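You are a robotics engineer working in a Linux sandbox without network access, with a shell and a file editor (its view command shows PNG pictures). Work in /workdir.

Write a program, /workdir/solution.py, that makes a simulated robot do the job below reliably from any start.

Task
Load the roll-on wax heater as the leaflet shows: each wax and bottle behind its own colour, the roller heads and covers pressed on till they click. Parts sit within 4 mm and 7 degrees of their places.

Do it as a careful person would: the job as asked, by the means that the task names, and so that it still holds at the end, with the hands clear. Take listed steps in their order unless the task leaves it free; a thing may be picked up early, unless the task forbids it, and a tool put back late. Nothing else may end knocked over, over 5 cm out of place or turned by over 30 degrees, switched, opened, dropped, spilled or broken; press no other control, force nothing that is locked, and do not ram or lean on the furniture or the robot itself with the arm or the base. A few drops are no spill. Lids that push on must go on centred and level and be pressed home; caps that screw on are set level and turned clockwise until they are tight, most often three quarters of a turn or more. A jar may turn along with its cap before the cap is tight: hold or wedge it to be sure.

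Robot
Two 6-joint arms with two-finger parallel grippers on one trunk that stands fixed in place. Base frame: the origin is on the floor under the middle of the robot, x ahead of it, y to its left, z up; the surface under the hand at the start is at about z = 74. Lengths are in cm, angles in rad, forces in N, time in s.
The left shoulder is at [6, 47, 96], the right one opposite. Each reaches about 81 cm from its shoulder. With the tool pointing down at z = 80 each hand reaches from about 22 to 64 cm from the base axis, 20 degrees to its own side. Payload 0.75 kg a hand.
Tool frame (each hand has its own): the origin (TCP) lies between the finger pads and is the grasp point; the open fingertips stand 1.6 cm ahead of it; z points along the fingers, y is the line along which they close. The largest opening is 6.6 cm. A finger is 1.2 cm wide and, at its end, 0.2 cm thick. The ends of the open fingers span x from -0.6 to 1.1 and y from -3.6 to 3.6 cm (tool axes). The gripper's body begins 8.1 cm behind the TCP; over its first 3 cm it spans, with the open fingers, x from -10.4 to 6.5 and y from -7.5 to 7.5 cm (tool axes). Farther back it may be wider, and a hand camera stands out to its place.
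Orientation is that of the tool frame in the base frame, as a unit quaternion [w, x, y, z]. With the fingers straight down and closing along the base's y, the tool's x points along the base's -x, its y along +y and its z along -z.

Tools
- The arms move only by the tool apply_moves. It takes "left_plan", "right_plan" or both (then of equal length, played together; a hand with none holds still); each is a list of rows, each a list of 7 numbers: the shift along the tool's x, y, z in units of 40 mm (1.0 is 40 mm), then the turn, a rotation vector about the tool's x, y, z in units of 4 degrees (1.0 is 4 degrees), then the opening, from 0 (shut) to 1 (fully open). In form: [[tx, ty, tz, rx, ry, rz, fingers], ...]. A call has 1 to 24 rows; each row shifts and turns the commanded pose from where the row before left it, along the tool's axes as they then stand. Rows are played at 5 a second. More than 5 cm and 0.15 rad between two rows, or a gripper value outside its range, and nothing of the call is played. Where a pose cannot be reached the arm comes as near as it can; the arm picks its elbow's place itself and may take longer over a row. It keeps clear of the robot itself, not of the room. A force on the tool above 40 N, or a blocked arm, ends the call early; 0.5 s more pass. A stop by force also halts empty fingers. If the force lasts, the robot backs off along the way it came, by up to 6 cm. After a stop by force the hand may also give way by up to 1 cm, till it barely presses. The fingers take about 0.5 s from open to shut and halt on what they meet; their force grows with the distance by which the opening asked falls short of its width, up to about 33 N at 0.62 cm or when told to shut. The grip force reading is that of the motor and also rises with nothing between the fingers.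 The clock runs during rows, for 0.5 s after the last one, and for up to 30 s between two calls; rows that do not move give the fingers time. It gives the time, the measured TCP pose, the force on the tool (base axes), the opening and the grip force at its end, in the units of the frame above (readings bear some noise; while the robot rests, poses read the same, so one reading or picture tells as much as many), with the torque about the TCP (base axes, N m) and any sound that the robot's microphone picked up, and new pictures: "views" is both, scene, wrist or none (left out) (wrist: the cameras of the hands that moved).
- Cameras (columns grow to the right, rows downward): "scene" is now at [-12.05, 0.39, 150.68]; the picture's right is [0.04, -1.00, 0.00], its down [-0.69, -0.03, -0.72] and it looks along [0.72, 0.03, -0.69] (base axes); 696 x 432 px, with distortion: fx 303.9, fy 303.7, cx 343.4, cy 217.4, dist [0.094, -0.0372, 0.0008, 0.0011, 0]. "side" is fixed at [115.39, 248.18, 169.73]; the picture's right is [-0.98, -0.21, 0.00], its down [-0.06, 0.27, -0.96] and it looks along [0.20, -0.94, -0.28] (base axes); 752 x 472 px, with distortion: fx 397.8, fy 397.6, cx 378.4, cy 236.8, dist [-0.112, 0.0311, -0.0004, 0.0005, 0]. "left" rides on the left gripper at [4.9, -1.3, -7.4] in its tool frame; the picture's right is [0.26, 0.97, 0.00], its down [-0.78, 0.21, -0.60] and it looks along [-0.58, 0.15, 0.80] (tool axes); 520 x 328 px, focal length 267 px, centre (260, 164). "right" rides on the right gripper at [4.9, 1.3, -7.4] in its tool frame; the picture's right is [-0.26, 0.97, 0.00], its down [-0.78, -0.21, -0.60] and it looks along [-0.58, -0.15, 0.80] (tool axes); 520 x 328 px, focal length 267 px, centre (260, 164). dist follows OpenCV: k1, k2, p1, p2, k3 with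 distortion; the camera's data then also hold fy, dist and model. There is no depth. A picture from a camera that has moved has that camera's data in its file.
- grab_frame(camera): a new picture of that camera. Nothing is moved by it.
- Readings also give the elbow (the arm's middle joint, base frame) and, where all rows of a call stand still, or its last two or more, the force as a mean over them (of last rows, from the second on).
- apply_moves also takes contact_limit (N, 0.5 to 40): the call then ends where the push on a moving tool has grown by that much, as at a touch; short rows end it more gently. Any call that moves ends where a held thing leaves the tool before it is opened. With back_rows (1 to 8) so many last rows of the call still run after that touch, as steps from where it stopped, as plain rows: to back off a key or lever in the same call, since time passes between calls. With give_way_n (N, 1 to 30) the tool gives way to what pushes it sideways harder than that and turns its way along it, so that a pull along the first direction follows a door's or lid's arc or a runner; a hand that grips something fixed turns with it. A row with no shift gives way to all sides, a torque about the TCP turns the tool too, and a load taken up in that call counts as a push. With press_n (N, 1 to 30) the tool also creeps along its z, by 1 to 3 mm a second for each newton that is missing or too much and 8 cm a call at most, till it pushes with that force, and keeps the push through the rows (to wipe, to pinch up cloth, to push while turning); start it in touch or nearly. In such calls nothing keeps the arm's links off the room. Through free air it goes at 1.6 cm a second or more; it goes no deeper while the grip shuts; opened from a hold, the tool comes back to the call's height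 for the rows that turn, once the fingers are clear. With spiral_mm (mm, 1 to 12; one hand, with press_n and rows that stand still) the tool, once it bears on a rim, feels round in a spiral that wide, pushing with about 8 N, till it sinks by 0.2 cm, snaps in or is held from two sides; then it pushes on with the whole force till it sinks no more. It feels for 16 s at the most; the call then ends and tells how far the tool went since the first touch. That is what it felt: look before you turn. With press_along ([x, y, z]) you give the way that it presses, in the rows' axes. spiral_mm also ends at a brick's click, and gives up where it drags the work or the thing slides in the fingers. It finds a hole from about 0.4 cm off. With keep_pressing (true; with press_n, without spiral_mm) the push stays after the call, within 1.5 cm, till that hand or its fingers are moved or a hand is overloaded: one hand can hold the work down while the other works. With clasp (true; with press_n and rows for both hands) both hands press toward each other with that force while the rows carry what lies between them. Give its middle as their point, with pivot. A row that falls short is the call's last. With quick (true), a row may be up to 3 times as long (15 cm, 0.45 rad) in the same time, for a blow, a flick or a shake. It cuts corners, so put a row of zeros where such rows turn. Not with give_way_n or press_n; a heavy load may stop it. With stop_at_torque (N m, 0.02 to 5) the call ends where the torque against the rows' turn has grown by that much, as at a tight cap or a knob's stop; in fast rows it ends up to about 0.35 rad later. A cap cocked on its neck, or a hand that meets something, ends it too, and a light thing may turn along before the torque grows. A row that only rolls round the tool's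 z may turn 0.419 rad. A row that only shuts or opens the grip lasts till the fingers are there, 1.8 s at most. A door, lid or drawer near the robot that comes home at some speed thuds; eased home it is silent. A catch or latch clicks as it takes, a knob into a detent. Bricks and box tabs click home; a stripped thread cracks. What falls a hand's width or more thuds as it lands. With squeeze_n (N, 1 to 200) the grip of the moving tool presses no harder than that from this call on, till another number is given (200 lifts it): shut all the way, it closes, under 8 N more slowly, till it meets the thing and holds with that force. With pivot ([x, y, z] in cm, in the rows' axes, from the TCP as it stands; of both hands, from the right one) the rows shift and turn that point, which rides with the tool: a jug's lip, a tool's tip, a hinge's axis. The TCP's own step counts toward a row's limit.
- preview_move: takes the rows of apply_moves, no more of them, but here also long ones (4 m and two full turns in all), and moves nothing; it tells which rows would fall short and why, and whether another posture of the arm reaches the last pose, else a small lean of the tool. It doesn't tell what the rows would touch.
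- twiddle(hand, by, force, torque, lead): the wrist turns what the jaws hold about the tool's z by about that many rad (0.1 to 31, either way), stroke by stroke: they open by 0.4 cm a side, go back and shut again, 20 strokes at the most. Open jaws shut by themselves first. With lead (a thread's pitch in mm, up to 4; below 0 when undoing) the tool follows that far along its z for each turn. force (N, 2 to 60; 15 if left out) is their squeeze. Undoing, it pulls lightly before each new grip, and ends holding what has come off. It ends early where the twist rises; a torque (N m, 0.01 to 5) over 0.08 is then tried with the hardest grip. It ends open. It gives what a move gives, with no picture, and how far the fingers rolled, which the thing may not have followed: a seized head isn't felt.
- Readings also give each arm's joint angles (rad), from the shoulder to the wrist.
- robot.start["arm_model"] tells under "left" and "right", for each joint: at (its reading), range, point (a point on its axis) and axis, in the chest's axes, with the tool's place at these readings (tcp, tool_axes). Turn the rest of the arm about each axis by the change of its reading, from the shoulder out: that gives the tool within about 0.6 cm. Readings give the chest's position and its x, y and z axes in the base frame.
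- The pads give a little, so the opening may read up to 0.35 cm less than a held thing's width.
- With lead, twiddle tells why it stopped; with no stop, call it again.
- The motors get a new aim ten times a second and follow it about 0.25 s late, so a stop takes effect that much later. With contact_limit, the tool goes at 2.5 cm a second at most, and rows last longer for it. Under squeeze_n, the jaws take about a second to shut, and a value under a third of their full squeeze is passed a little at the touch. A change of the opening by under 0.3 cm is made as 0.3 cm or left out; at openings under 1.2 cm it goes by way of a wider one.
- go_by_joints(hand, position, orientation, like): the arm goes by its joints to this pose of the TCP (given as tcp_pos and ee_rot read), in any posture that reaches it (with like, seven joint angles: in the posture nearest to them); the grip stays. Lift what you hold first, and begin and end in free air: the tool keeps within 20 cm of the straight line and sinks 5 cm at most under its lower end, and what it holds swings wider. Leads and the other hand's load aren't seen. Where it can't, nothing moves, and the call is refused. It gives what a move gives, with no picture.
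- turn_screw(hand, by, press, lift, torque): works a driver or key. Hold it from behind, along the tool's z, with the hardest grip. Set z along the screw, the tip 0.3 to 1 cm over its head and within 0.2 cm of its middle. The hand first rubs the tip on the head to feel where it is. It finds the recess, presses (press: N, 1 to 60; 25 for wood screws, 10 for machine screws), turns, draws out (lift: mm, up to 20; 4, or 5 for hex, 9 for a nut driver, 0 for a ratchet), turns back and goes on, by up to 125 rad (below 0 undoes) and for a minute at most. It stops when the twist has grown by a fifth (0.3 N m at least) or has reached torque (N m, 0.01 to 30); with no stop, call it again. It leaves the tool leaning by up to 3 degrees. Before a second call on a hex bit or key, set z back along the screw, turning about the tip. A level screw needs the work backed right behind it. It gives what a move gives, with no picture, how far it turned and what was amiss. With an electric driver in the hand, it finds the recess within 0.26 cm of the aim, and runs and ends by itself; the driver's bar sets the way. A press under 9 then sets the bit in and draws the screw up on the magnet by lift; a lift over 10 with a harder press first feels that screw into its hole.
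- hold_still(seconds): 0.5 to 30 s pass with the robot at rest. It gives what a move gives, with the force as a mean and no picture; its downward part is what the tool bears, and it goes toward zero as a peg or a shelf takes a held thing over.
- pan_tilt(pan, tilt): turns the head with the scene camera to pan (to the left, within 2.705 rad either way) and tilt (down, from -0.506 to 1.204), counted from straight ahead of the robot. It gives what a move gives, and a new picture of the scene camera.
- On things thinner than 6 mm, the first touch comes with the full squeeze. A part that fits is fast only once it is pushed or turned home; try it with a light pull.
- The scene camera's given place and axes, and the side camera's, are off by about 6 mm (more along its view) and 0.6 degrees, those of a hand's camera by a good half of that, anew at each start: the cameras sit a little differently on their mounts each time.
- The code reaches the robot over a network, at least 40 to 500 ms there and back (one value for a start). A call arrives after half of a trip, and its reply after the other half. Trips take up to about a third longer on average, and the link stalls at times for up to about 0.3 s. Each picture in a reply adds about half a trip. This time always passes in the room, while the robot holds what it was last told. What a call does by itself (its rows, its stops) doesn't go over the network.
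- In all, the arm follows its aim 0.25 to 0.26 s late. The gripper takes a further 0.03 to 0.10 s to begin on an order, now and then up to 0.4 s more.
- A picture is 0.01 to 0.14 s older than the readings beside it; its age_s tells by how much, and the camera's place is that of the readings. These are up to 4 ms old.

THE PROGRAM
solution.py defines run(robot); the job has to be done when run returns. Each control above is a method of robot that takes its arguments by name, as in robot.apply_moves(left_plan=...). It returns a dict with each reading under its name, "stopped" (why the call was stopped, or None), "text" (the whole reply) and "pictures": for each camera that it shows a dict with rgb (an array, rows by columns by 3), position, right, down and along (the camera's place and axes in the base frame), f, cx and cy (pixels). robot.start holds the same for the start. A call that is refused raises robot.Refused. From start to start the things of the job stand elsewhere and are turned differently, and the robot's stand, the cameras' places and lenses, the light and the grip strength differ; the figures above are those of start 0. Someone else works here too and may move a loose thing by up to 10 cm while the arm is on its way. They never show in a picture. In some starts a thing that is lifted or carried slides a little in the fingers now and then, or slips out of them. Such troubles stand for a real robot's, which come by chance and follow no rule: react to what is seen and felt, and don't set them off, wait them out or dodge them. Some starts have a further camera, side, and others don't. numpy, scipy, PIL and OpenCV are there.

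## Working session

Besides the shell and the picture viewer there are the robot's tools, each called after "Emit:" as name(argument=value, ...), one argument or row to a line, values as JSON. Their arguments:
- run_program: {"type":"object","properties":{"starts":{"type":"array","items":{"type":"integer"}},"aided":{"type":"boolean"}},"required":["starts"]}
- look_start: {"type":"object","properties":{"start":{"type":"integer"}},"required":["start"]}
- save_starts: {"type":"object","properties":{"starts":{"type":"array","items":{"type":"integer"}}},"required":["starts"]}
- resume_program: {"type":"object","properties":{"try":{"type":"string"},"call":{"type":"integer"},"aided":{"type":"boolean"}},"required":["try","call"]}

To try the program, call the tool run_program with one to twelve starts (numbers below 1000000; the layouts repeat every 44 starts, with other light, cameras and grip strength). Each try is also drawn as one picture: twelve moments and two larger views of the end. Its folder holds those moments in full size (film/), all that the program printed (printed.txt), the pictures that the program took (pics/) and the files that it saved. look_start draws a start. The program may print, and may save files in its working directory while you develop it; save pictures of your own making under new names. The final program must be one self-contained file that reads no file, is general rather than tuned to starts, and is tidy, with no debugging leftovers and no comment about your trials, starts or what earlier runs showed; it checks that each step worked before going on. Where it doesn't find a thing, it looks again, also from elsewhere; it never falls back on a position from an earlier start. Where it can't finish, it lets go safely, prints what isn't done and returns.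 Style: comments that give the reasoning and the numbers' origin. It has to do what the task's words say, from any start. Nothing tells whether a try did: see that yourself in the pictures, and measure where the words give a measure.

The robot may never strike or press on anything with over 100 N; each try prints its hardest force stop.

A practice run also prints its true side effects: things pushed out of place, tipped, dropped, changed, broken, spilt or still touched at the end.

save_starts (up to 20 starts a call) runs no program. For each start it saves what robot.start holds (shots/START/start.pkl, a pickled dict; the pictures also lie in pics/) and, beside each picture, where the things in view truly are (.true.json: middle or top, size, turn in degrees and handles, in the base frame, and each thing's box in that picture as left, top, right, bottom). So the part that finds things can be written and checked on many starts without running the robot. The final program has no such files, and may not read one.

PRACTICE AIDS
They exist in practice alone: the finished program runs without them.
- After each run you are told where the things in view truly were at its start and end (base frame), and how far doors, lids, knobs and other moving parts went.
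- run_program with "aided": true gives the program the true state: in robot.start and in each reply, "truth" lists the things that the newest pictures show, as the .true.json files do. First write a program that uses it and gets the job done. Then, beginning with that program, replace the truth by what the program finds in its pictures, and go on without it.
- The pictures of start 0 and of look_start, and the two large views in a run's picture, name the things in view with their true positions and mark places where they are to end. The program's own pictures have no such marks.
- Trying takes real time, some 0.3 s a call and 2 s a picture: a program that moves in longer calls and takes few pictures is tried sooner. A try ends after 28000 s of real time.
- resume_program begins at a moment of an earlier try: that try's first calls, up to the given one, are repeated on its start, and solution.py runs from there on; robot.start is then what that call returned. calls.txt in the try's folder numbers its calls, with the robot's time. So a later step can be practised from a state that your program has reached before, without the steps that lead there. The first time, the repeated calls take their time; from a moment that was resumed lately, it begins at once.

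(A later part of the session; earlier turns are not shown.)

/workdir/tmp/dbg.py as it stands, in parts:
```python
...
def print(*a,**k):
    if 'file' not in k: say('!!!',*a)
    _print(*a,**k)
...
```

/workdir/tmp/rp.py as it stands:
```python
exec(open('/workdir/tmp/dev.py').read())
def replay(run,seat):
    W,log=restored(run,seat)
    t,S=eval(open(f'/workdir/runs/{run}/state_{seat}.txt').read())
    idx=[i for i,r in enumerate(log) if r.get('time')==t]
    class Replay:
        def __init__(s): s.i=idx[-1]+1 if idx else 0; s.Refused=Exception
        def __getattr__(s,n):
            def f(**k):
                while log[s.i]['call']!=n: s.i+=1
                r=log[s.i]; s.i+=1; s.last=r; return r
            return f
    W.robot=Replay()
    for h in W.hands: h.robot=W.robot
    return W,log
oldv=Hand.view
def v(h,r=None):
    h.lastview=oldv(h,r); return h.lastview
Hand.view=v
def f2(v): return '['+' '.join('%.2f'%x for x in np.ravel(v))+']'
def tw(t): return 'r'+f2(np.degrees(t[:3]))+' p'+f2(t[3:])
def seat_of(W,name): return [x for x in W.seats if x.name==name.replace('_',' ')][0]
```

```bash
cd /workdir && cat src/g_survey.py src/b_parts.py; cat tmp/w.sh; cat tmp/dbg.py | head -120
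```

```text
class Surveyor(Table):
    """Finds the dock and the loose parts."""
    STANDING = sigmas(0.2, 10, 2, 0.1)

    def find_dock(self):
        """The head camera shows the whole table, and the dock is large enough for it."""
        for hand in self.hands:
            self.park(hand)
        shape = dock_shape([(seat.kind.shape, seat.foot) for seat in self.seats if seat.part])
        for pan, tilt in ((0, 0.9), (0.2, 1.05), (-0.2, 0.75)):
            picture = self.robot.pan_tilt(pan=pan, tilt=tilt)["pictures"]["scene"]
            view = View(picture, Pose(picture["position"]), sigmas(0.6, 0.6, 0.6, 0.6))
            tries = [seek(view, shape, [standing(x, y, TABLE, yaw) for yaw in range(0, 360, 6)], 15)
                     for x in (32, 52) for y in (-8, 12)]
            dock = max(tries, key=lambda body: body.edges + 0.3 * body.colours)
            if dock.support > 0.5 and dock.edges > 0.2:
                return self.move_load(standing(*dock.pose.p[:2], TABLE, dock.pose.yaw))
        raise Trouble("the dock is not to be seen")

    def move_load(self, pose):
        """Takes note that the dock, with all that is on it, now stands at this pose."""
        self.dock = self.dock or Body(dock_shape(), pose)
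        change = pose * self.dock.pose.inverse()
        for body in self.loaded:
            body.pose = body.prior = change * body.pose

    def missing(self):
        """For each shape, how many loose parts the open seats still ask for."""
        wanted = Counter(seat.kind.shape for seat in self.seats if not seat.part)
        return wanted - Counter(body.shape for body in self.loose)

    def survey(self):
        """Finds the loose parts.

        From the head, parts in a row hide each other, so the hands look down on them: at places
        13 cm apart, which is the width of the view between the fingers. If that leaves parts
        missing or faint, they look again from between these places, and at the table's near half."""
        found = []
        for x, first, azimuth in ((55, 5, 0), (58, 11, 12), (40, 2, -12), (30, 22, 0)):
            for hand in self.hands:
                for y in range(first, 56, 13):
                    target = np.array([x, y * hand.side + 2, TRAY + 4])
                    pose = hand.pulled_in(hand.aimed(target, azimuth * hand.side, 66, 32))
                    found += self.look_down(hand, self.raised(hand, pose, 3))
                self.park(hand)
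            self.loose = []
            for body in sorted(found, key=lambda b: -b.score):
                if self.missing()[body.shape] and not any(clash(body, other) for other in self.things()):
                    self.loose.append(body)
            if not self.missing() and min(body.score for body in self.loose) > 0.58:
                break
        # The dock stands in an aisle between the two trays.
        ys = np.array([body.pose.p[1] for body in self.loose]) - self.dock.pose.p[1]
        self.aisle = self.dock.pose.p[1] + (ys[ys > 0].min(initial=32) + ys[ys < 0].max(initial=-32)) / 2

    def look_down(self, hand, pose):
        """The loose parts in a picture from this pose, placed by what it shows of the hand's errors."""
        view = hand.view(self.travel(hand, pose, views="wrist"))
        anchors = []
        if Trace(view, self.dock, self.loaded).weight.sum() > 100:
            if lock(view, self.loaded, reach=4) > 0.55:
                anchors = [Body(self.dock.shape, self.dock.pose, sigmas(0.1, 0.7, 0.8, 0.05))]
            else:
                view.frame = view.prior
        shapes = {seat.kind.shape: None for seat in self.seats if not seat.part}
        middle = view.ground(view.centre, TRAY)[0]
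        for _ in range(2):
            before = view.frame
            found = detect(view, shapes, middle, 30, self.loaded)
            for body in found:
                body.spread = self.STANDING
            # That the parts stand upright on one level shows how the hand truly leans.
            fit([view], found + anchors, blurs=(3, 2, 1.3, 1))
            if np.linalg.norm(view.frame.twist_from(before)[:3]) < np.radians(1.5):
                break
        if anchors or len(found) >= 3:
            hand.learn(view)
        return found

    def confirm(self, hand, reply, part):
        """Brings a loose part and its neighbours up to date, or marks those astray that have gone."""
        view = hand.view(reply)
        group = [body for body in self.loose if body is part or np.linalg.norm(body.pose.p - part.pose.p) < 16
                 and Trace(view, body, self.things()).weight.sum() > 12]
        seen = refind(view, group, self.things(*group), self.STANDING)
        found = seen[group.index(part)].real
        for old, new in zip(group, seen):
            # A neighbour may be half hidden, so it takes more to call it gone.
            old.astray = not new.real and (old is part or new.shown > 30 and new.score < 0.3)
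            if found and new.real:
                old.pose = old.prior = new.pose
        if any(body.astray for body in group):
            raise Trouble("a part is no longer where it was")
        hand.learn(view)

    def find_strays(self, wanted):
        """Looks for each part that has gone astray, and for one of the wanted shape if none is known."""
        for stray in [body for body in self.loose if body.astray]:
            self.search(stray)
        if not any(body.shape is wanted for body in self.loose):
            self.search(Body(wanted, Pose((45, self.aisle, TABLE))))

    def search(self, stray):
        """Looks over the table for a part in any attitude, beginning where it was last.

        A second sweep looks between the places of the first, and from the side."""
        if stray in self.loose:
            self.loose.remove(stray)
        last, looks, tried = stray.middle[:2], [], []
        for xs, first, azimuth in (((25, 40, 55, 66), -52, 0), ((32, 47, 60), -45, 25)):
            places = sorted(itertools.product(xs, range(first, 53, 13)), key=lambda p: np.linalg.norm(p - last))
            looks += [(x, y, azimuth) for x, y in [last, *places]]
        for x, y, azimuth in looks:
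            hand = self.hands[int(y < 0)]
            self.park(self.other(hand))
            hand.fingers = 1
            pose = hand.aimed(np.array([x, y, TRAY + 2]), -azimuth * hand.side, 70, 31, 5)
            pose = self.raised(hand, hand.pulled_in(pose), 3)
            if not hand.reaches(pose):
                continue
            view = self.righted(hand, self.travel(hand, pose, views="wrist"))
            for guess in detect(view, [stray.shape], view.ground(view.centre, TABLE + 0.2)[0], 26, self.things(), True):
                if all(np.linalg.norm((*guess.middle, azimuth) - place) > 2.5 for place in tried):
                    tried.append(np.r_[guess.middle, azimuth])
                    part = self.inspect(hand, guess, stray)
                    if part:
                        return self.loose.append(part)

    def righted(self, hand, reply):
        """A picture of this hand, set right by the known things if it shows enough of them."""
        view = hand.view(reply)
        known = [body for body in self.things() if not body.astray and Trace(view, body, self.things()).weight.sum() > 15]
        if len(known) > 1 or self.dock in known:
            if lock(view, known, self.things(*known), reach=3.5) > 0.55:
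                hand.learn(view)
                view.prior, view.spread = view.frame, sigmas(1, 1, 0.25, 0.25)
            else:
                view.frame = view.prior
        return view

    def inspect(self, hand, guess, stray):
        """The part that two close pictures from different sides show at this guess, or None."""
        views, target, guess.astray = [], guess.middle, True
        facing = np.degrees(np.arctan2(*(target - hand.shoulder)[1::-1]))
        self.loose.append(guess)
        try:
            for side in (1, -1):
                for off, elevation in itertools.product((45, 30, 15, 0), (55, 45, 35)):
                    pose = hand.aimed(target, facing + side * off, elevation, 17 + guess.shape.size[2] / 2, 8)
                    pose = self.raised(hand, pose, 2.5, unit(pose.carry(hand.mount.p) - target))
                    if hand.reaches(pose, 2) and np.linalg.norm(pose.carry(hand.mount.p) - target) < 27:
                        views.append(self.righted(hand, self.travel(hand, pose, views="wrist")))
                        break
        finally:
            self.loose.remove(guess)
        part = views and examine(views, guess.shape, np.r_[target[:2], TABLE + 0.2], self.things())
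        if not part or not part.real or any(clash(part, other) for other in self.things()):
            return None
        if part.shape.clear and part.pose.R[:, 2] @ stray.pose.R[:, 2] < 0:
            # A cover looks the same from both ends, so what was last known of it decides.
            part.pose = part.pose * Pose(part.shape.size[2] * EZ, turn(EX, 180))
        return part


# ------------------------------------------------------------------- parts
# All sizes were measured by fitting these models to close pictures from the hand cameras.
TABLE, TRAY = 74.0, 74.4
AREA = np.array([[19, -58, 70], [76, 60, 80]])
WAXES = ("honey", "rose", "aloe")
PLATE, RIM, FLOOR = 1.35, 3.35, 0.55
SOCKETS = {"honey": (-8.0, 0.76), "rose": (0.0, 0.76), "aloe": (8.0, 0.76)}
RINGS = {"blue": (-14.6, 0.76), "purple": (14.6, 0.76)}


def dock_shape(load=()):
    """The dock, as one with the shapes that stand on it at the given places."""
    s = Shape((34.5, 9.8, RIM))
    for shape, foot in load:
        if not shape.clear:
            s.include(shape, foot)
    s.block((34.2, 9.5), 0, PLATE - 0.1)
    s.rectangle((34.4, 9.7), PLATE - 0.1, contrast=1, weight=0.3, margin=0.8)
    outer, inner, chamfer = (7.57, 4.92), (6.56, 3.97), (6.96, 4.25)
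    for colour, at in SOCKETS.items():
        s.walls(outer, inner, PLATE, RIM - 0.25, at)
        s.walls(outer, chamfer, PLATE, RIM, at)
        s.rectangle(outer, PLATE, at, contrast=-1)
        s.rectangle(outer, RIM, at, weight=0.7)
        s.uprights(outer, PLATE, RIM, at, weight=0.7)
        s.rectangle(inner, PLATE, at, contrast=1)
        s.rectangle(chamfer, RIM, at, weight=0.3)
        s.rectangle((6.57, 2.18), PLATE, (at[0], -3.2), margin=0.4)
        s.paint(colour, at[0] + np.linspace(-2.8, 2.8, 5), (-4.0, -2.4), [PLATE])
    for colour, at in RINGS.items():
        s.cylinder(2.03, PLATE, RIM, at)
        s.circle(2.03, PLATE, at, contrast=-1)
        s.circle(2.03, RIM, at, weight=0.7)
        s.rectangle((3.56, 2.18), PLATE, (at[0], -3.2), margin=0.4)
        s.paint(colour, at[0] + np.array([-1.4, -1.2, 1.2, 1.4]), (-3.8, -2.6), [PLATE])
    return s.finish()


def piece_shape():
    s = Shape((6.4, 3.8, 8.5), falls=((EX, 90), (EY, 90), (EX, 180)))
    s.box((6.4, 3.8), 0, 7.8)
    s.walls((5.8, 3.16), (5.1, 2.5), 7.7, 8.2)
    s.walls((5.8, 3.16), (5.5, 2.86), 7.7, 8.5)
    for size, z, weight in (((5.8, 3.16), 7.8, 0.7), ((5.8, 3.16), 8.5, 0.7), ((5.1, 2.5), 7.8, 0.7), ((5.1, 2.5), 8.2, 0.4)):
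        s.rectangle(size, z, weight=weight)
    s.uprights((5.8, 3.16), 7.8, 8.5, weight=0.7)
    # The window is an oval.
    oval = [(0, 4.0), (0.63, 4.27), (0.89, 4.9), (0.89, 5.9), (0.63, 6.53), (0, 6.8)]
    for y, k, (a, b) in itertools.product((-1.9, 1.9), (-1, 1), itertools.pairwise(oval)):
        s.line((k * a[0], y, a[1]), (k * b[0], y, b[1]), side=(k * (b[1] - a[1]), 0, a[0] - b[0]), contrast=1, margin=0)
    s.paint("mauve", (-2.4, 2.4), (-1.9, 1.9), (2.6, 4.8, 7))
    s.paint("purple", (-3.2, 3.2), (-1, 1), (2.6, 4.8, 7))
    s.paint("purple", (-1.2, 0, 1.2), (-0.5, 0.5), [7.8])
    return s.finish()


def cartridge_shape(colour):
    s = Shape((5.0, 2.4, 10.6))
    s.box((5.0, 2.4), 0, 9.8)
    s.box((4.2, 1.56), 9.8, 10.42, weight=0.5)
    s.rectangle((4.09, 1.24), 10.6, weight=0.5)
    s.block((4.09, 1.24), 10.42, 10.6)
    for y in (-1.2, 1.2):
        for k, z in ((-1, 2.6), (1, 7.45)):
            s.line((k * 2.03, y, 2.6), (k * 2.03, y, 7.45), side=(-k, 0, 0), contrast=1)
            s.line((-2.03, y, z), (2.03, y, z), side=(0, 0, -k), contrast=1)
    s.paint(colour, (-1.8, 0, 1.8), (-1.2, 1.2), (0.7, 8, 9.3))
    s.paint(colour, (-2.5, 2.5), (-0.6, 0.6), (1, 5, 9))
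    s.paint(colour, (-1.5, 0, 1.5), [0], [10.6])
    return s.finish()


def head_shape():
    s = Shape((5.0, 2.4, 2.8), falls=((EX, 111), (EY, 90), (EX, 175)))
    s.box((5.0, 2.4), 0, 1.38)
    s.rectangle((4.25, 1.62), 0, contrast=-1)
    s.rod((-2.2, 0, 2.14), (2.2, 0, 2.14), 0.66)
    s.block((4.6, 0.9), 1.38, 2.6)
    for x in (-2.5, 2.5):
        s.block((0.25, 1.38), 1.38, 2.68, (x * 0.95, 0))
        s.line((x, -0.69, 2.68), (x, 0.69, 2.68))
        for y in (-0.69, 0.69):
            s.line((x, y, 1.38), (x, y, 2.68))
    s.paint("pale", (-1.8, 0, 1.8), (-1.2, 1.2), [0.7])
    s.paint("pale", (-1.8, 0, 1.8), [0], [2.7])
    s.paint("dull", (-3.4, 3.4), (-0.8, 0.8), [0.6])
    s.paint("dull", (-1.2, 1.2), (-2.2, 2.2), [0])
    return s.finish()


def cover_shape():
    s = Shape((6.4, 3.8, 5.85), clear=True)
    s.box((6.4, 3.8), 0, 5.85)
    s.paint("lilac", (-2.4, 0, 2.4), (-1.2, 1.2), [5.85])
    s.paint("lilac", (-2.4, 2.4), (-1.9, 1.9), (1, 4))
    s.paint("lilac", (-3.2, 3.2), [0], (1, 4))
    return s.finish()


def bottle_shape(colour):
    s = Shape((3.2, 3.2, 9.45), falls=((EX, 90),))
    s.cylinder(1.62, 0, 6.6)
    s.block((2, 2), 6.6, 7.5)
    s.cylinder(1.15, 7.5, 9.4)
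    for z in (7.5, 9.4):
        s.circle(1.15, z)
    for z, side in ((1.35, 1), (1.95, -1)):
        s.circle(1.62, z, side=(0, 0, side), contrast=1)
    s.circle(1.52, 0.05, weight=0.5)
    s.paint(colour, (-1.62, 1.62), [0], (2.5, 4, 6))
    s.paint(colour, [0], (-1.62, 1.62), (2.5, 4, 6))
    s.paint("pale", (-0.5, 0.5), (-0.5, 0.5), [9.4])
    return s.finish()


def finger_corners(width, side, z):
    """The section of a finger at the tool's z: it is a wedge that widens toward the hand."""
    back = 1.7 - z
    return [(x, side * (width / 2 + y), z)
            for x in (-0.3 - 0.3 * back, 0.95 + 0.25 * back) for y in (0, 0.2 + 0.42 * back)]


def fingertip(R, width=0):
    """The lowest corner of the fingertips, from the TCP of a tool that is turned like this."""
    return min((R @ corner for side in (-1, 1) for corner in finger_corners(width, side, 1.7)), key=lambda c: c[2])


def block_shape(size):
    s = Shape(size)
    s.block(size[:2], 0, size[2])
    return s.finish()


@lru_cache
def gripper_shape(width):
    """The hand as blocks: fingers in steps, their rail, the brackets across it, the motor."""
    s = Shape((21, 15, -20), hand=True)
    for side in (-1, 1):
        for high, low in itertools.pairwise((1.7, 0.6, -0.6, -1.8, -3.2, -5, -8.1)):
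            corners = np.array(finger_corners(width, side, max((low + high) / 2 - 0.2, -5.5)))[:, :2]
            s.block(np.ptp(corners, axis=0), low, high, corners.mean(0))
    s.block((6.4, 15), -11.1, -8.1)
    s.block((16.9, 5.4), -12.5, -8.1, (-1.95, 0))
    s.block((7.5, 7.5), -20, -11.1)
    return s.finish()


def finger_outline():
    """The edges of the open fingers as their own camera sees them against a lighter ground."""
    s = Shape((0, 0, 0), spacing=0.25)
    for k in (-1, 1):
        near, far = (0.84, k * 3.3, 1.62), (-0.17, k * 3.3, 1.58)
        s.line(near, far, side=(0, k, 0), contrast=-1, margin=0.1)
        s.line(far, (-1.89, k * 3.74, -3.5), side=(0, k, 0), contrast=-1, margin=0.1)
        s.line(near, (1.99, k * 5.66, -3.95), side=(-1, 0, 0), contrast=-1, margin=0.1)
    return s.finish()
#!/bin/bash
# events only
grep -v " miss \| v[123] \|confirm True\|seize plan \|dock \[\|survey\|no longer\|it sank" runs/$1/debug.txt | cut -c1-${W:-165} | awk '{k=$0; gsub(/[-0-9.]+/,"",k); if(k==p && k ~ /SEAT/){next}; p=k; print}'


import time
LOG=open('debug.txt','w')
def say(*a): print(*a,file=LOG,flush=True)
def f2(v): return '['+' '.join('%.2f'%x for x in np.ravel(v))+']'
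def tw(t): return 'r'+f2(np.degrees(t[:3]))+' p'+f2(t[3:])
def truth_rel(W,part,goalp=None):
    T=W.robot.truth
    if not T: return ''
    d=[t for t in T if 'dock' in t['name']]
    c=[t for t in T if shape_of(t['name']) and np.allclose(shape_of(t['name']).size,part.shape.size)]
    if not d or not c: return ''
    t=min(c,key=lambda t:np.linalg.norm(t['centre']-part.middle)); D=standing(*d[0]['centre'][:2],TABLE,d[0]['yaw'])
    return 'true mid %s yaw %.0f tilt %.0f'%(f2(D.inverse().carry(t['centre'])),wrap(t['yaw']-d[0]['yaw'],180),t['tilt'])
def rel(W,b):
    P=W.dock.pose.inverse()*b.pose
    return 'mid %s foot %s yaw %.1f lean %.1f sup %.2f/%d'%(f2(P.carry((0,0,b.shape.size[2]/2))),f2(P.p),wrap(P.yaw,180),P.lean,b.support,b.shown)
def overlay(view,bodies,screens,sc=2):
    im=cv2.resize((255*(view.rgb[:,:,::-1]/255.)**.8).astype('u1'),None,fx=sc,fy=sc,interpolation=cv2.INTER_CUBIC)
    for b in bodies:
        t=Trace(view,b,[*bodies,*screens])
        if not len(t): continue
        t.search(3); w=t.misfit(.7)[2]
        for p,a,k in zip(t.pixels,t.along,w):
            p=(p+.5)*sc-.5
            cv2.line(im,tuple(((p-a*1.5)*8).astype(int)),tuple(((p+a*1.5)*8).astype(int)),(0,255,255) if k>.5 else (0,0,255),1,cv2.LINE_AA,3)
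    return im[::-1,::-1]
def wrapm(cls,name):
    def deco(f):
        old=getattr(cls,name); setattr(cls,name,lambda *a,**k:f(old,*a,**k)); return f
    return deco
@wrapm(Loader,'measure')
def _(old,W,views,part,screens,*a,**k):
    if SINGLE and len(views)>1:
        for v in views:
            keep=[(b,b.pose) for b in W.loaded]; b=Body(part.shape,part.pose,part.spread); b.prior=part.prior
            if part in W.loaded: continue
            old(W,[copy.copy(v)],b,screens,*a,**k); say('      single',rel(W,b))
            for x,p in keep: x.pose=p
    before=part.pose
    r=old(W,views,part,screens,*a,**k)
    say(f'   #{len(W.robot.log)} v{len(views)}',rel(W,part),truth_rel(W,part),'| chg',tw(part.pose.twist_from(before)))
    bodies=list({id(x):x for x in [part,*W.loaded]}.values())
    cv2.imwrite('m%04d.jpg'%len(W.robot.log),np.hstack([overlay(v,bodies,screens) for v in views]))
    P=lambda p:(p.p,p.R)
    (lambda x:0)((len(W.robot.log),[(v.rgb,P(v.frame),P(v.mount),v.focal,v.centre,np.packbits(v.free)) for v in views],[(b.shape.size,b.shape.spots[:1],P(b.pose)) for b in bodies],[(b.shape.size,b.shape.blocks,P(b.pose)) for b in screens]))
    return r
@wrapm(Surveyor,'confirm')
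def _(old,W,hand,reply,part):
    b=part.pose
    try: old(W,hand,reply,part)
    except Trouble: say(f'  #{len(W.robot.log)} confirm False',[(f2(x.middle),x is part) for x in W.loose if x.astray]); raise
    say(f'  #{len(W.robot.log)} confirm True',tw(part.pose.twist_from(b)),'err',f2(hand.error[0]),f2(np.degrees(rotvec(hand.error[1]))))
def near_truth(W,part):
    c=[t for t in W.robot.truth if shape_of(t['name']) and np.allclose(shape_of(t['name']).size,part.shape.size)]
    if not c: return ''
    t=min(c,key=lambda t:np.linalg.norm(t['centre']-part.middle)); return 'true %s tilt %s yaw %s'%(t['centre'],t['tilt'],t['yaw'])
@wrapm(Taker,'seize')
def _(old,W,part,grip,plan):
    t=part.pose*grip.tool
    say(f'  #{len(W.robot.log)} seize',plan.func.__name__,grip.hand.name,f2(part.middle),'lean %.0f tool tilt %.0f w %.1f/%.1f'%(part.pose.lean,180-t.lean,grip.width,grip.opening),near_truth(W,part))
    return old(W,part,grip,plan)
@wrapm(Taker,'set_down')
def _(old,W,hand):
    part=hand.held; old(W,hand); say(f'  #{len(W.robot.log)} set down',f2(part.middle),'lean %.0f'%part.pose.lean)
@wrapm(Surveyor,'inspect')
def _(old,W,hand,guess,stray):
    n=len(W.robot.log); r=old(W,hand,guess,stray)
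    say(f'  #{n}-{len(W.robot.log)} inspect',f2(guess.middle),'lean %.0f sc %.2f ->'%(guess.pose.lean,guess.score),r and f2(r.middle)+' lean %.0f sup %.2f'%(r.pose.lean,r.support),near_truth(W,r or guess)); return r
_examine=examine; KEPT=[0]
def examine(views,shape,place,screens):
    P=lambda p:(p.p,p.R); KEPT[0]+=1
    pickle.dump(([(v.rgb,P(v.frame),P(v.prior),P(v.mount),v.spread,v.focal,v.centre,v.free) for v in views],shape.size,shape.spots[:1],place,[(b.shape.size,b.shape.spots[:1],P(b.pose)) for b in screens],TRUTH()),open('ex%02d.pkl'%KEPT[0],'wb'))
    r=_examine(views,shape,place,screens)
    cv2.imwrite('ex%02d.jpg'%KEPT[0],np.hstack([cv2.resize(v.rgb[::-1,::-1,::-1],None,fx=1,fy=1) for v in views])); return r
@wrapm(Arm,'play')
def _(old,h,*a,**k):
    try: r=old(h,*a,**k)
    except Trouble as e: say(f'  #{len(h.robot.log)} TROUBLE',e,h.robot.last['text'][:300].split('time:')[0]); raise
    extra={k:v for k,v in r.items() if 'sound' in k or 'hear' in k}
    if (VERBOSE and h.held) or extra or 'click' in r['text']: say(f'      #{len(h.robot.log)} {h.name[0]} miss',tw(h.read.twist_from(h.aim)),'F',f2(h.force),'w',h.width,extra or '')
    return r
@wrapm(Surveyor,'find_dock')
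def _(old,W,*a,**k):
    old(W,*a,**k); say(f'#{len(W.robot.log)} dock',f2(W.dock.pose.p),'%.1f'%W.dock.pose.yaw,[(t['centre'],t['yaw']) for t in W.robot.truth if 'dock' in t['name']])
SINGLE=False; VERBOSE=True; SHOTS=[]
def snapshot(W):
    P=lambda p:(p.p.tolist(),p.R.tolist())
    idx=lambda b:[i for i,x in enumerate(W.seats) if x.kind.shape is b.shape][0]
    return dict(aisle=float(W.aisle),model=W.robot.start['arm_model'],dock=P(W.dock.pose),loose=[(idx(b),P(b.pose),0,float(getattr(b,'score',1))) for b in W.loose],
        seats=[(x.part and P(x.part.pose),x.done) for x in W.seats],
        hands=[(P(h.mount),1.0,[e.tolist() for e in h.error],[(q.tolist(),[x.tolist() for x in e]) for q,e in h.errors],h.lag.tolist(),P(h.command),P(h.aim)) for h in W.hands])
def restore(robot,S):
    robot.start=dict(robot.start,arm_model=S['model'],pictures=dict(left=None,right=None)); robot.last=robot.start
    cal=Hand.calibrate; Hand.calibrate=lambda h,p:None; W=JOB(robot); Hand.calibrate=cal
    W.dock=Body(dock_shape(),Pose(*S['dock'])); W.aisle=S.get('aisle',0)
    for i,p,f,sc in S['loose']:
        b=Body(W.seats[i].kind.shape,Pose(*p),W.STANDING); b.finder=W.hands[f]; b.score=sc; W.loose.append(b)
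    for x,(p,d) in zip(W.seats,S['seats']):
        if p: x.part=Body(x.kind.shape,Pose(*p),sigmas(0.2,0.7,0.04,0.03))
        x.done=d
    A=np.array
    for h,(m,ms,e,es,lag,c,a) in zip(W.hands,S['hands']):
        h.mount=Pose(*m); h.mount_support=ms; h.error=tuple(map(A,e)); h.errors=[(A(q),tuple(map(A,x))) for q,x in es]; h.lag=A(lag); h.command=Pose(*c); h.aim=Pose(*a)
    return W
STATE=None; JOB=Job
def work(robot):
    global TRUTH; TRUTH=lambda:robot.truth
    try:
        if STATE: W=restore(robot,STATE)
        else:
            W=Job(robot)
            if not W.prepare(): return
        PRE(W)
        for seat in 2*W.seats[FIRST:NSEATS]:
            if seat.done or (seat.after and not seat.after.done): continue
            say(f'#{len(robot.log)} SEAT',seat.name,'t',robot.last['time'],'cpu %.0f'%time.process_time())
            open('state_%s.txt'%seat.name.replace(' ','_'),'w').write(repr((robot.last['time'],snapshot(W))))
            if seat.after is None or seat.after.done: W.fill(seat)
```

```bash
cd /workdir && cp -r src src_bak_0415 && grep -n "SEAT" runs/028_start30/debug.txt | cut -c1-80; awk '/SEAT aloe cover/{f=1} f{print; n++} n>75{exit}' runs/028_start30/debug.txt | cut -c1-200
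```

```text
7:#37 SEAT honey hand piece t 126.6 cpu 38
26:#64 SEAT rose hand piece t 192.8 cpu 45
119:#302 SEAT aloe hand piece t 1253.3 cpu 426
143:#347 SEAT aloe cartridge t 1425.0 cpu 462
168:#378 SEAT honey cartridge t 1501.0 cpu 471
206:#423 SEAT aloe roller head t 1594.9 cpu 480
226:#450 SEAT honey roller head t 1660.8 cpu 487
245:#476 SEAT aloe cover t 1727.0 cpu 494
357:#664 SEAT honey cover t 2329.2 cpu 605
380:#702 SEAT blue bottle t 2431.8 cpu 617
398:#726 SEAT purple bottle t 2497.2 cpu 624
418:#753 SEAT rose hand piece t 2585.8 cpu 632
#476 SEAT aloe cover t 1727.0 cpu 494
  #476 seize plan left [49.58 26.84 77.35] lean 0 tool tilt 19 w 3.8/5.6 true [49.2, 26.0, 77.4] tilt 0 yaw -86.0
  #477 confirm True r[0.01 0.00 0.09] p[-0.18 -0.46 0.05] err [0.02 -0.01 -0.12] [-1.38 4.38 2.45]
  #478 confirm True r[-0.02 -0.01 0.15] p[0.16 -0.22 0.01] err [-0.00 -0.01 -0.24] [-2.08 2.20 2.67]
  #479 confirm True r[-0.00 0.01 -1.14] p[-1.34 -0.07 -0.07] err [0.01 -0.00 0.29] [-1.84 0.68 2.65]
  #480 confirm True r[-0.01 0.01 -0.43] p[0.05 -0.08 -0.06] err [-0.00 -0.00 0.20] [-1.67 0.32 2.88]
      #483 l miss r[0.38 0.29 -0.11] p[0.00 0.10 -0.44] F [3.40 -2.40 -2.10] w 3.71 
      #487 l miss r[-0.62 -1.40 -0.47] p[-0.14 -0.00 0.14] F [0.40 -0.80 1.40] w 3.71 
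   #491 v3 mid [8.76 0.60 19.08] foot [8.86 0.85 16.16] yaw -1.7 lean 5.4 sup 0.75/128 true mid [8.77 0.76 19.10] yaw -2 tilt 5 | chg r[0.61 -2.23 0.12] p[0.06 -0.11 0.33]
      #492 l miss r[-0.70 -1.04 0.01] p[0.21 0.04 0.12] F [-2.70 5.20 -0.80] w 3.71 
      #493 l miss r[-0.63 -1.28 0.06] p[0.19 0.08 -0.05] F [0.70 -0.60 1.70] w 3.71 
      #494 l miss r[-0.80 -1.20 -0.28] p[0.22 -0.16 0.16] F [-0.50 0.90 0.00] w 3.71 
      #495 l miss r[-0.03 -0.27 -0.21] p[-0.01 0.05 -0.09] F [-1.50 2.60 0.40] w 3.71 
   #499 v3 mid [7.98 0.62 18.16] foot [8.11 0.76 15.24] yaw 0.2 lean 3.7 sup 0.66/155 true mid [8.06 1.02 18.10] yaw 0 tilt 1 | chg r[0.39 -0.18 -0.63] p[-0.33 -0.33 -0.39]
      #500 l miss r[-0.32 -0.23 -0.05] p[0.05 -0.06 0.16] F [0.00 0.00 1.70] w 3.71 
      #501 l miss r[-0.32 -0.23 -0.05] p[0.03 -0.07 0.14] F [0.70 -0.50 1.40] w 3.71 
   #505 v3 mid [8.12 0.91 13.33] foot [8.05 0.89 10.40] yaw 0.9 lean 1.5 sup 0.74/153 true mid [8.05 1.12 13.30] yaw 0 tilt 2 | chg r[3.41 0.68 1.00] p[0.05 -0.07 -0.02]
      #506 l miss r[-0.44 -0.41 -0.24] p[0.20 -0.20 0.54] F [-0.40 1.00 4.90] w 3.71 
      #507 l miss r[-0.67 -0.29 -0.08] p[0.21 -0.20 0.51] F [-0.50 2.20 13.30] w 3.71 
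      #508 l miss r[0.19 -0.18 3.25] p[0.15 0.07 0.40] F [-1.90 2.40 6.60] w 3.68 
      #509 l miss r[0.79 -0.07 3.36] p[0.45 0.27 -0.00] F [-0.50 -1.30 -2.00] w 3.68 
      #510 l miss r[0.23 -0.13 3.49] p[0.47 0.21 0.24] F [-2.00 2.00 0.30] w 3.68 
   #514 v3 mid [7.80 1.32 13.65] foot [7.81 1.27 10.72] yaw 3.6 lean 0.9 sup 0.72/155 true mid [7.72 1.71 13.70] yaw 3 tilt 3 | chg r[2.07 -0.38 -0.20] p[-0.10 -0.21 -0.16]
      #515 l miss r[-0.26 -0.28 2.19] p[0.40 0.21 0.63] F [-0.90 3.00 3.60] w 3.68 
      #516 l miss r[-0.25 -0.24 2.35] p[0.39 0.16 0.61] F [-2.40 1.50 12.00] w 3.68 
      #517 l miss r[-0.11 0.26 1.64] p[0.51 0.03 0.53] F [-7.30 6.00 11.90] w 3.68 
      #518 l miss r[0.94 0.60 1.33] p[0.53 0.19 -0.30] F [-4.30 2.20 -0.70] w 3.69 
      #519 l miss r[0.11 0.10 1.33] p[0.63 0.03 0.32] F [-5.10 0.00 3.30] w 3.69 
   #523 v3 mid [7.46 1.66 13.17] foot [7.53 1.72 10.24] yaw 1.0 lean 1.7 sup 0.67/148 true mid [7.89 2.32 13.70] yaw 1 tilt 4 | chg r[-2.32 -1.95 0.24] p[0.30 -0.75 -0.73]
      #524 l miss r[-0.30 0.07 1.58] p[0.91 0.11 0.75] F [-6.10 3.40 6.80] w 3.69 
   #528 v3 mid [8.62 1.59 14.23] foot [8.58 1.53 11.30] yaw 0.2 lean 1.4 sup 0.66/165 true mid [8.39 2.34 14.20] yaw 1 tilt 4 | chg r[-2.05 -0.66 -1.60] p[0.36 -1.46 0.44]
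      #529 l miss r[-0.06 0.15 0.79] p[0.48 0.08 -0.07] F [-4.00 0.00 2.30] w 3.69 
   #533 v3 mid [7.97 1.58 13.74] foot [7.94 1.52 10.82] yaw 0.2 lean 1.4 sup 0.76/161 true mid [7.69 2.31 13.60] yaw 1 tilt 4 | chg r[1.12 1.18 -0.20] p[0.14 0.31 0.68]
      #534 l miss r[-0.27 -0.01 0.48] p[0.56 -0.02 0.84] F [-4.40 3.50 9.50] w 3.69 
      #535 l miss r[-0.67 -0.06 0.61] p[0.55 -0.06 0.81] F [-5.20 3.80 17.70] w 3.69 
      #536 l miss r[-0.05 -1.24 4.43] p[-0.19 0.64 0.71] F [-0.40 -7.90 6.80] w 3.69 
      #537 l miss r[0.71 -0.82 4.45] p[-0.12 0.99 0.41] F [-0.10 -8.20 -1.60] w 3.69 
      #538 l miss r[-0.32 -1.00 5.47] p[0.51 1.08 1.29] F [-1.00 -4.70 3.00] w 3.69 
   #542 v3 mid [6.72 1.70 13.72] foot [6.80 1.57 10.80] yaw 3.6 lean 2.9 sup 0.58/143 true mid [6.20 2.13 14.60] yaw 5 tilt 5 | chg r[-2.06 1.81 -1.59] p[-0.02 0.41 0.02]
      #543 l miss r[0.55 -0.89 4.08] p[0.82 1.11 0.67] F [-1.10 -0.70 1.50] w 3.69 
   #547 v3 mid [6.49 1.90 14.89] foot [6.64 1.91 11.97] yaw 3.5 lean 3.1 sup 0.72/120 true mid [6.40 2.04 14.80] yaw 4 tilt 3 | chg r[-2.84 3.45 0.33] p[0.38 0.40 1.04]
      #548 l miss r[0.39 -0.72 2.75] p[0.87 0.75 0.46] F [-1.80 0.30 2.00] w 3.69 
   #552 v3 mid [7.43 1.53 13.70] foot [7.50 1.63 10.78] yaw 2.5 lean 2.5 sup 0.69/133 true mid [7.21 1.88 13.70] yaw 3 tilt 1 | chg r[-1.52 -3.94 4.11] p[0.62 -0.03 0.68]
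      #553 l miss r[-0.17 -0.41 1.96] p[0.27 0.29 0.84] F [-1.60 -1.10 6.30] w 3.69 
      #554 l miss r[-0.11 0.12 1.68] p[-0.10 0.20 0.63] F [-4.30 3.00 10.60] w 3.69 
      #555 l miss r[0.07 0.00 -0.05] p[-0.01 0.55 0.72] F [-3.40 -0.20 6.30] w 3.68 
      #556 l miss r[0.64 0.42 -0.08] p[0.26 0.62 0.04] F [1.40 -8.30 -2.80] w 3.68 
      #557 l miss r[-0.24 -0.07 0.40] p[0.78 0.65 0.92] F [-0.50 -0.50 2.70] w 3.68 
   #561 v3 mid [6.71 1.81 14.22] foot [6.85 1.77 11.30] yaw 1.6 lean 2.8 sup 0.66/136 true mid [6.40 2.04 14.20] yaw 2 tilt 3 | chg r[-2.03 1.72 1.69] p[-0.19 -0.21 -0.18]
      #562 l miss r[0.35 -0.39 0.25] p[0.73 0.64 0.65] F [0.20 -2.00 1.10] w 3.68 
   #566 v3 mid [7.59 1.28 13.79] foot [7.56 1.41 10.87] yaw 0.3 lean 2.5 sup 0.63/160 true mid [7.22 1.68 13.90] yaw 0 tilt 1 | chg r[-4.62 -1.07 -2.61] p[-0.83 -0.82 0.37]
      #567 l miss r[-0.24 0.09 0.17] p[0.41 0.38 0.38] F [-0.10 -0.80 1.10] w 3.68 
   #571 v3 mid [7.47 1.29 13.63] foot [7.53 1.29 10.71] yaw 0.2 lean 1.1 sup 0.73/157 true mid [7.12 1.68 13.70] yaw 1 tilt 3 | chg r[-3.15 2.19 1.10] p[0.58 0.03 0.38]
      #572 l miss r[0.18 0.21 0.24] p[0.52 0.34 0.57] F [0.30 -1.80 3.50] w 3.68 
      #573 l miss r[0.02 0.21 0.25] p[0.26 0.22 0.43] F [-0.80 -0.20 12.00] w 3.68 
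      #574 l miss r[-0.07 -0.25 0.02] p[0.27 0.74 0.49] F [1.50 -10.00 6.70] w 3.68 
      #575 l miss r[0.18 0.16 0.00] p[-0.22 0.80 0.43] F [3.10 -11.20 -2.20] w 3.68 
!!! aloe cover: the cover does not go in
      #576 l miss r[1.06 0.00 1.68] p[0.83 1.77 0.30] F [0.20 0.00 -1.50] w 3.68 
      #578 l miss r[-1.89 -1.86 5.57] p[0.25 2.01 2.45] F [0.40 0.20 1.70] w 3.68 
      #579 l miss r[-1.88 -1.96 5.78] p[0.44 1.99 2.55] F [-0.30 0.70 0.30] w 3.68 
  #580 TROUBLE the left arm: stopped in row 10 (left hand): the force on the tool changed by as much as was asked 
      #581 l miss r[0.33 0.25 0.15] p[-0.02 0.20 -0.11] F [0.70 -0.70 -1.20] w 6.58 
  #582 set down [42.00 13.16 76.92] lean 0
  #583-585 inspect [42.24 13.77 77.06] lean 1 sc 0.71 -> [41.98 13.46 76.61] lean 3 sup 0.83 true [42.1, 13.5, 76.9] tilt 0 yaw 91.0
  #585 seize plan left [41.98 13.46 76.61] lean 3 tool tilt 22 w 3.8/5.6 true [42.1, 13.5, 76.9] tilt 0 yaw 91.0
  #586 confirm True r[0.00 -0.00 -1.00] p[-0.38 0.11 0.01] err [0.00 0.00 -0.09] [-1.42 -0.83 2.90]
  #587 confirm True r[0.00 0.01 0.57] p[0.26 0.18 0.01] err [-0.00 -0.00 -0.09] [-2.52 -1.55 2.50]
      #590 l miss r[0.07 0.24 0.05] p[0.01 0.03 -0.12] F [0.70 -0.60 -3.10] w 3.71 
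      #592 l miss r[-0.01 -0.41 -0.09] p[-0.20 -0.08 0.27] F [0.60 -0.10 1.30] w 3.71 
   #597 v3 mid [7.15 -0.61 19.50] foot [7.32 -0.40 16.59] yaw -0.4 lean 5.4 sup 0.49/148 true mid [7.22 -0.22 18.60] yaw 2 tilt 15 | chg r[-3.13 -3.66 -0.53] p[-0.39 -0.32 -0.61]
      #598 l miss r[0.17 -0.53 -0.09] p[0.01 0.03 0.05] F [-3.50 6.30 -0.70] w 3.71 
!!! aloe cover: a pose is beyond the left arm's reach
      #599 l miss r[0.91 -0.22 0.39] p[0.06 0.04 -0.58] F [4.40 -8.70 1.30] w 3.71 
      #600 l miss r[-1.20 -0.09 0.08] p[-0.38 0.11 -0.17] F [-1.60 -1.00 -1.20] w 3.71 
#602 dock [28.66 -1.24 74.00] -92.4 [([29.3, -0.8, 75.7], -93.0)]
```

```bash
cd /workdir && python3 tmp/t62.py 028_start30 491 528 a 2>&1 | tail -3; ls runs/028_start30/m05*.jpg | head -20; cat tmp/t62.py; python3 - <<'E'
import cv2,numpy as np
ims=[cv2.imread('/workdir/runs/028_start30/m%04d.jpg'%n) for n in (505,514,523)]
im=np.vstack([cv2.resize(i,None,fx=.6,fy=.6,interpolation=cv2.INTER_AREA) for i in ims]); cv2.imwrite('/workdir/tmp/a.png',im); print(im.shape)
E
```

```text
524 left [31.70 -8.64 90.66] z [-0.12 -0.43 -0.89] y [-0.99 0.01 0.13] F [-6.1, 3.4, 6.8] 3.69  [] [([30.0, -0.8, 79.6], -93.0, 0), ([30.0, -8.8, 79.8], -93.0, 6), ([30.2, -8.9, 81.4], -93.0, 7), ([30.9, -8.9, 87.3], -92.0, 7), ([31.3, -9.3, 88.7], 88.0, 4)]
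526 right [29.82 -23.30 100.40] z [-0.07 0.47 -0.88] y [-0.99 -0.13 0.01] F [-2.5, -0.4, -1.0] 6.6  [] []
527 right [40.01 -18.63 91.99] z [-0.43 0.26 -0.86] y [-0.62 -0.78 0.08] F [-4.9, -1.7, -0.5] 6.6  ['right'] [([30.9, -8.9, 87.3], -92.0, 7), ([31.2, -9.3, 88.2], 88.0, 4)]
runs/028_start30/m0505.jpg
runs/028_start30/m0514.jpg
runs/028_start30/m0523.jpg
runs/028_start30/m0528.jpg
runs/028_start30/m0533.jpg
runs/028_start30/m0542.jpg
runs/028_start30/m0547.jpg
runs/028_start30/m0552.jpg
runs/028_start30/m0561.jpg
runs/028_start30/m0566.jpg
runs/028_start30/m0571.jpg
runs/028_start30/m0597.jpg
exec(open('/workdir/tmp/rp.py').read())
run=sys.argv[1]; log=load_log(run)
for i in range(int(sys.argv[2]),int(sys.argv[3])):
    r=log[i]
    if 'time' not in r: continue
    h='left' if 'left_plan' in r['args'] else 'right'
    p=tool(r,h); t=[ (x['centre'],x['yaw'],x['tilt']) for x in r.get('truth') or [] if sys.argv[4] in x['name'] and np.linalg.norm(np.array(x['centre'])-p.p)<15]
    print(i+1,h,f2(p.p),'z',f2(p.R[:,2]),'y',f2(p.R[:,1]),'F',r[h+'_force'],r[h+'_opening'],(r['stopped'] or '')[:70],list(r['pictures']),t)
(1182, 1872, 3)
```

View /workdir/tmp/a.png

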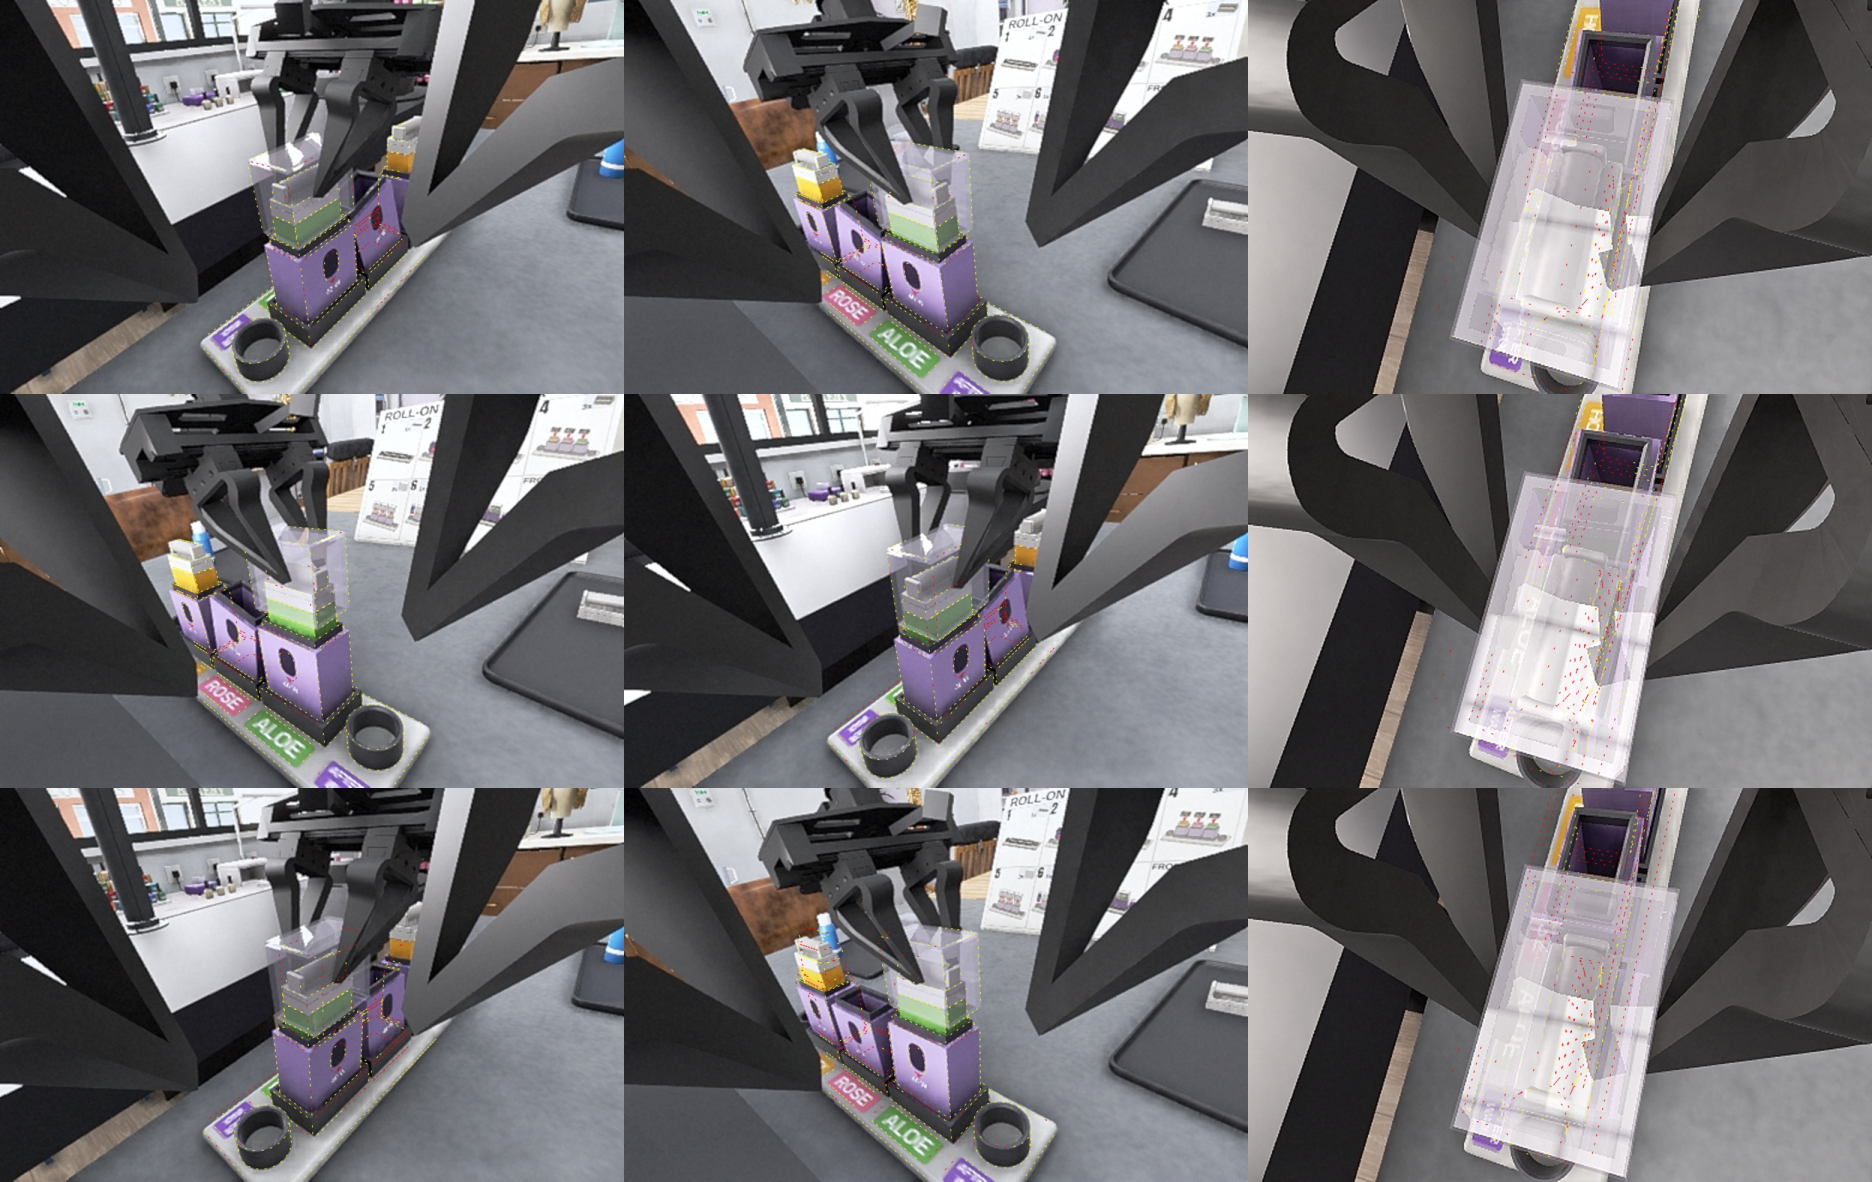

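```bash
cd /workdir && python3 tmp/t62.py 028_start30 497 516 e 2>&1 | cut -c1-420
```

```text
498 right [39.50 -19.27 92.56] z [-0.38 0.28 -0.88] y [-0.62 -0.78 0.01] F [-4.0, -1.7, -0.4] 6.6  ['right'] [([29.8, -8.9, 92.2], 87.0, 1)]
500 left [30.35 -8.28 90.07] z [-0.12 -0.43 -0.89] y [-0.99 0.04 0.12] F [0.0, 0.0, 1.7] 3.71  [] [([29.9, -1.7, 80.5], -93.0, 15), ([29.7, -8.9, 79.6], -93.0, 0), ([29.7, -8.9, 81.2], -93.0, 0), ([29.7, -8.9, 87.1], -93.0, 1), ([30.0, -9.0, 88.0], 87.0, 2)]
501 left [30.33 -8.29 89.55] z [-0.12 -0.43 -0.89] y [-0.99 0.04 0.12] F [0.7, -0.5, 1.4] 3.71  [] [([29.9, -1.7, 80.5], -93.0, 15), ([29.7, -8.9, 79.7], -93.0, 0), ([29.7, -8.9, 81.2], -93.0, 0), ([29.7, -8.9, 87.1], -93.0, 1), ([30.0, -9.0, 87.5], 87.0, 2)]
503 right [29.69 -23.40 100.69] z [-0.07 0.47 -0.88] y [-0.99 -0.13 0.01] F [2.8, 1.4, 1.1] 6.6  [] []
504 right [20.38 -18.86 92.47] z [0.30 0.38 -0.88] y [-0.78 0.63 0.01] F [-0.5, 0.3, 1.2] 6.6  ['right'] [([29.7, -8.9, 87.1], -93.0, 1), ([29.9, -8.9, 87.3], 87.0, 2)]
506 left [30.48 -8.38 88.88] z [-0.12 -0.45 -0.89] y [-0.99 0.04 0.11] F [-0.4, 1.0, 4.9] 3.71  [] [([29.9, -1.7, 80.5], -93.0, 15), ([29.7, -8.9, 79.7], -93.0, 0), ([29.7, -8.9, 81.2], -93.0, 0), ([29.7, -9.0, 87.1], -93.0, 0), ([30.1, -9.0, 86.8], 86.0, 1)]
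507 left [30.49 -8.38 88.85] z [-0.12 -0.45 -0.88] y [-0.99 0.04 0.12] F [-0.5, 2.2, 13.3] 3.71  [] [([29.9, -1.7, 80.5], -93.0, 15), ([29.7, -8.9, 79.7], -93.0, 0), ([29.7, -8.9, 81.2], -93.0, 0), ([29.7, -9.0, 87.1], -93.0, 1), ([30.1, -9.0, 86.8], 87.0, 1)]
508 left [30.43 -8.11 88.74] z [-0.10 -0.44 -0.89] y [-0.99 -0.02 0.12] F [-1.9, 2.4, 6.6] 3.68  [] [([29.2, -0.8, 75.7], -93.0, 0), ([29.9, -1.6, 80.5], -93.0, 14), ([29.6, -8.8, 79.6], -93.0, 0), ([29.7, -8.8, 81.2], -93.0, 0), ([29.7, -8.8, 87.1], -93.0, 1), ([30.0, -8.8, 86.8], 90.0, 3)]
509 left [30.90 -7.87 89.53] z [-0.10 -0.43 -0.89] y [-0.99 -0.02 0.12] F [-0.5, -1.3, -2.0] 3.68  [] [([30.0, -1.6, 80.5], -93.0, 14), ([29.8, -8.8, 79.7], -93.0, 2), ([29.9, -8.8, 81.3], -93.0, 3), ([30.2, -8.9, 87.2], -93.0, 4), ([30.5, -8.6, 87.5], 90.0, 3)]
510 left [30.92 -7.93 89.77] z [-0.10 -0.44 -0.89] y [-0.99 -0.02 0.12] F [-2.0, 2.0, 0.3] 3.68  [] [([30.0, -1.6, 80.5], -93.0, 14), ([29.8, -8.8, 79.7], -93.0, 3), ([29.9, -8.9, 81.3], -93.0, 3), ([30.2, -8.9, 87.2], -93.0, 4), ([30.5, -8.6, 87.8], 90.0, 3)]
512 right [29.72 -23.42 100.35] z [-0.07 0.47 -0.88] y [-0.99 -0.13 0.01] F [-2.2, -2.0, -1.8] 6.6  [] []
513 right [39.32 -19.22 92.49] z [-0.38 0.28 -0.88] y [-0.62 -0.79 0.02] F [-3.4, -1.8, 0.0] 6.6  ['right'] [([30.2, -8.9, 87.2], -93.0, 4), ([30.5, -8.6, 87.7], 90.0, 3)]
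515 left [30.87 -7.97 88.87] z [-0.10 -0.45 -0.89] y [-0.99 0.00 0.11] F [-0.9, 3.0, 3.6] 3.68  [] [([30.0, -1.7, 80.5], -93.0, 14), ([29.8, -8.8, 79.7], -93.0, 2), ([29.9, -8.9, 81.3], -93.0, 3), ([30.2, -8.9, 87.2], -92.0, 3), ([30.5, -8.7, 86.9], 88.0, 2)]
516 left [30.86 -8.02 88.85] z [-0.10 -0.45 -0.89] y [-0.99 0.00 0.11] F [-2.4, 1.5, 12.0] 3.68  [] [([30.0, -1.7, 80.5], -93.0, 15), ([29.8, -8.9, 79.7], -93.0, 2), ([29.9, -8.9, 81.3], -93.0, 3), ([30.1, -8.9, 87.2], -92.0, 3), ([30.5, -8.7, 86.9], 89.0, 2)]
```

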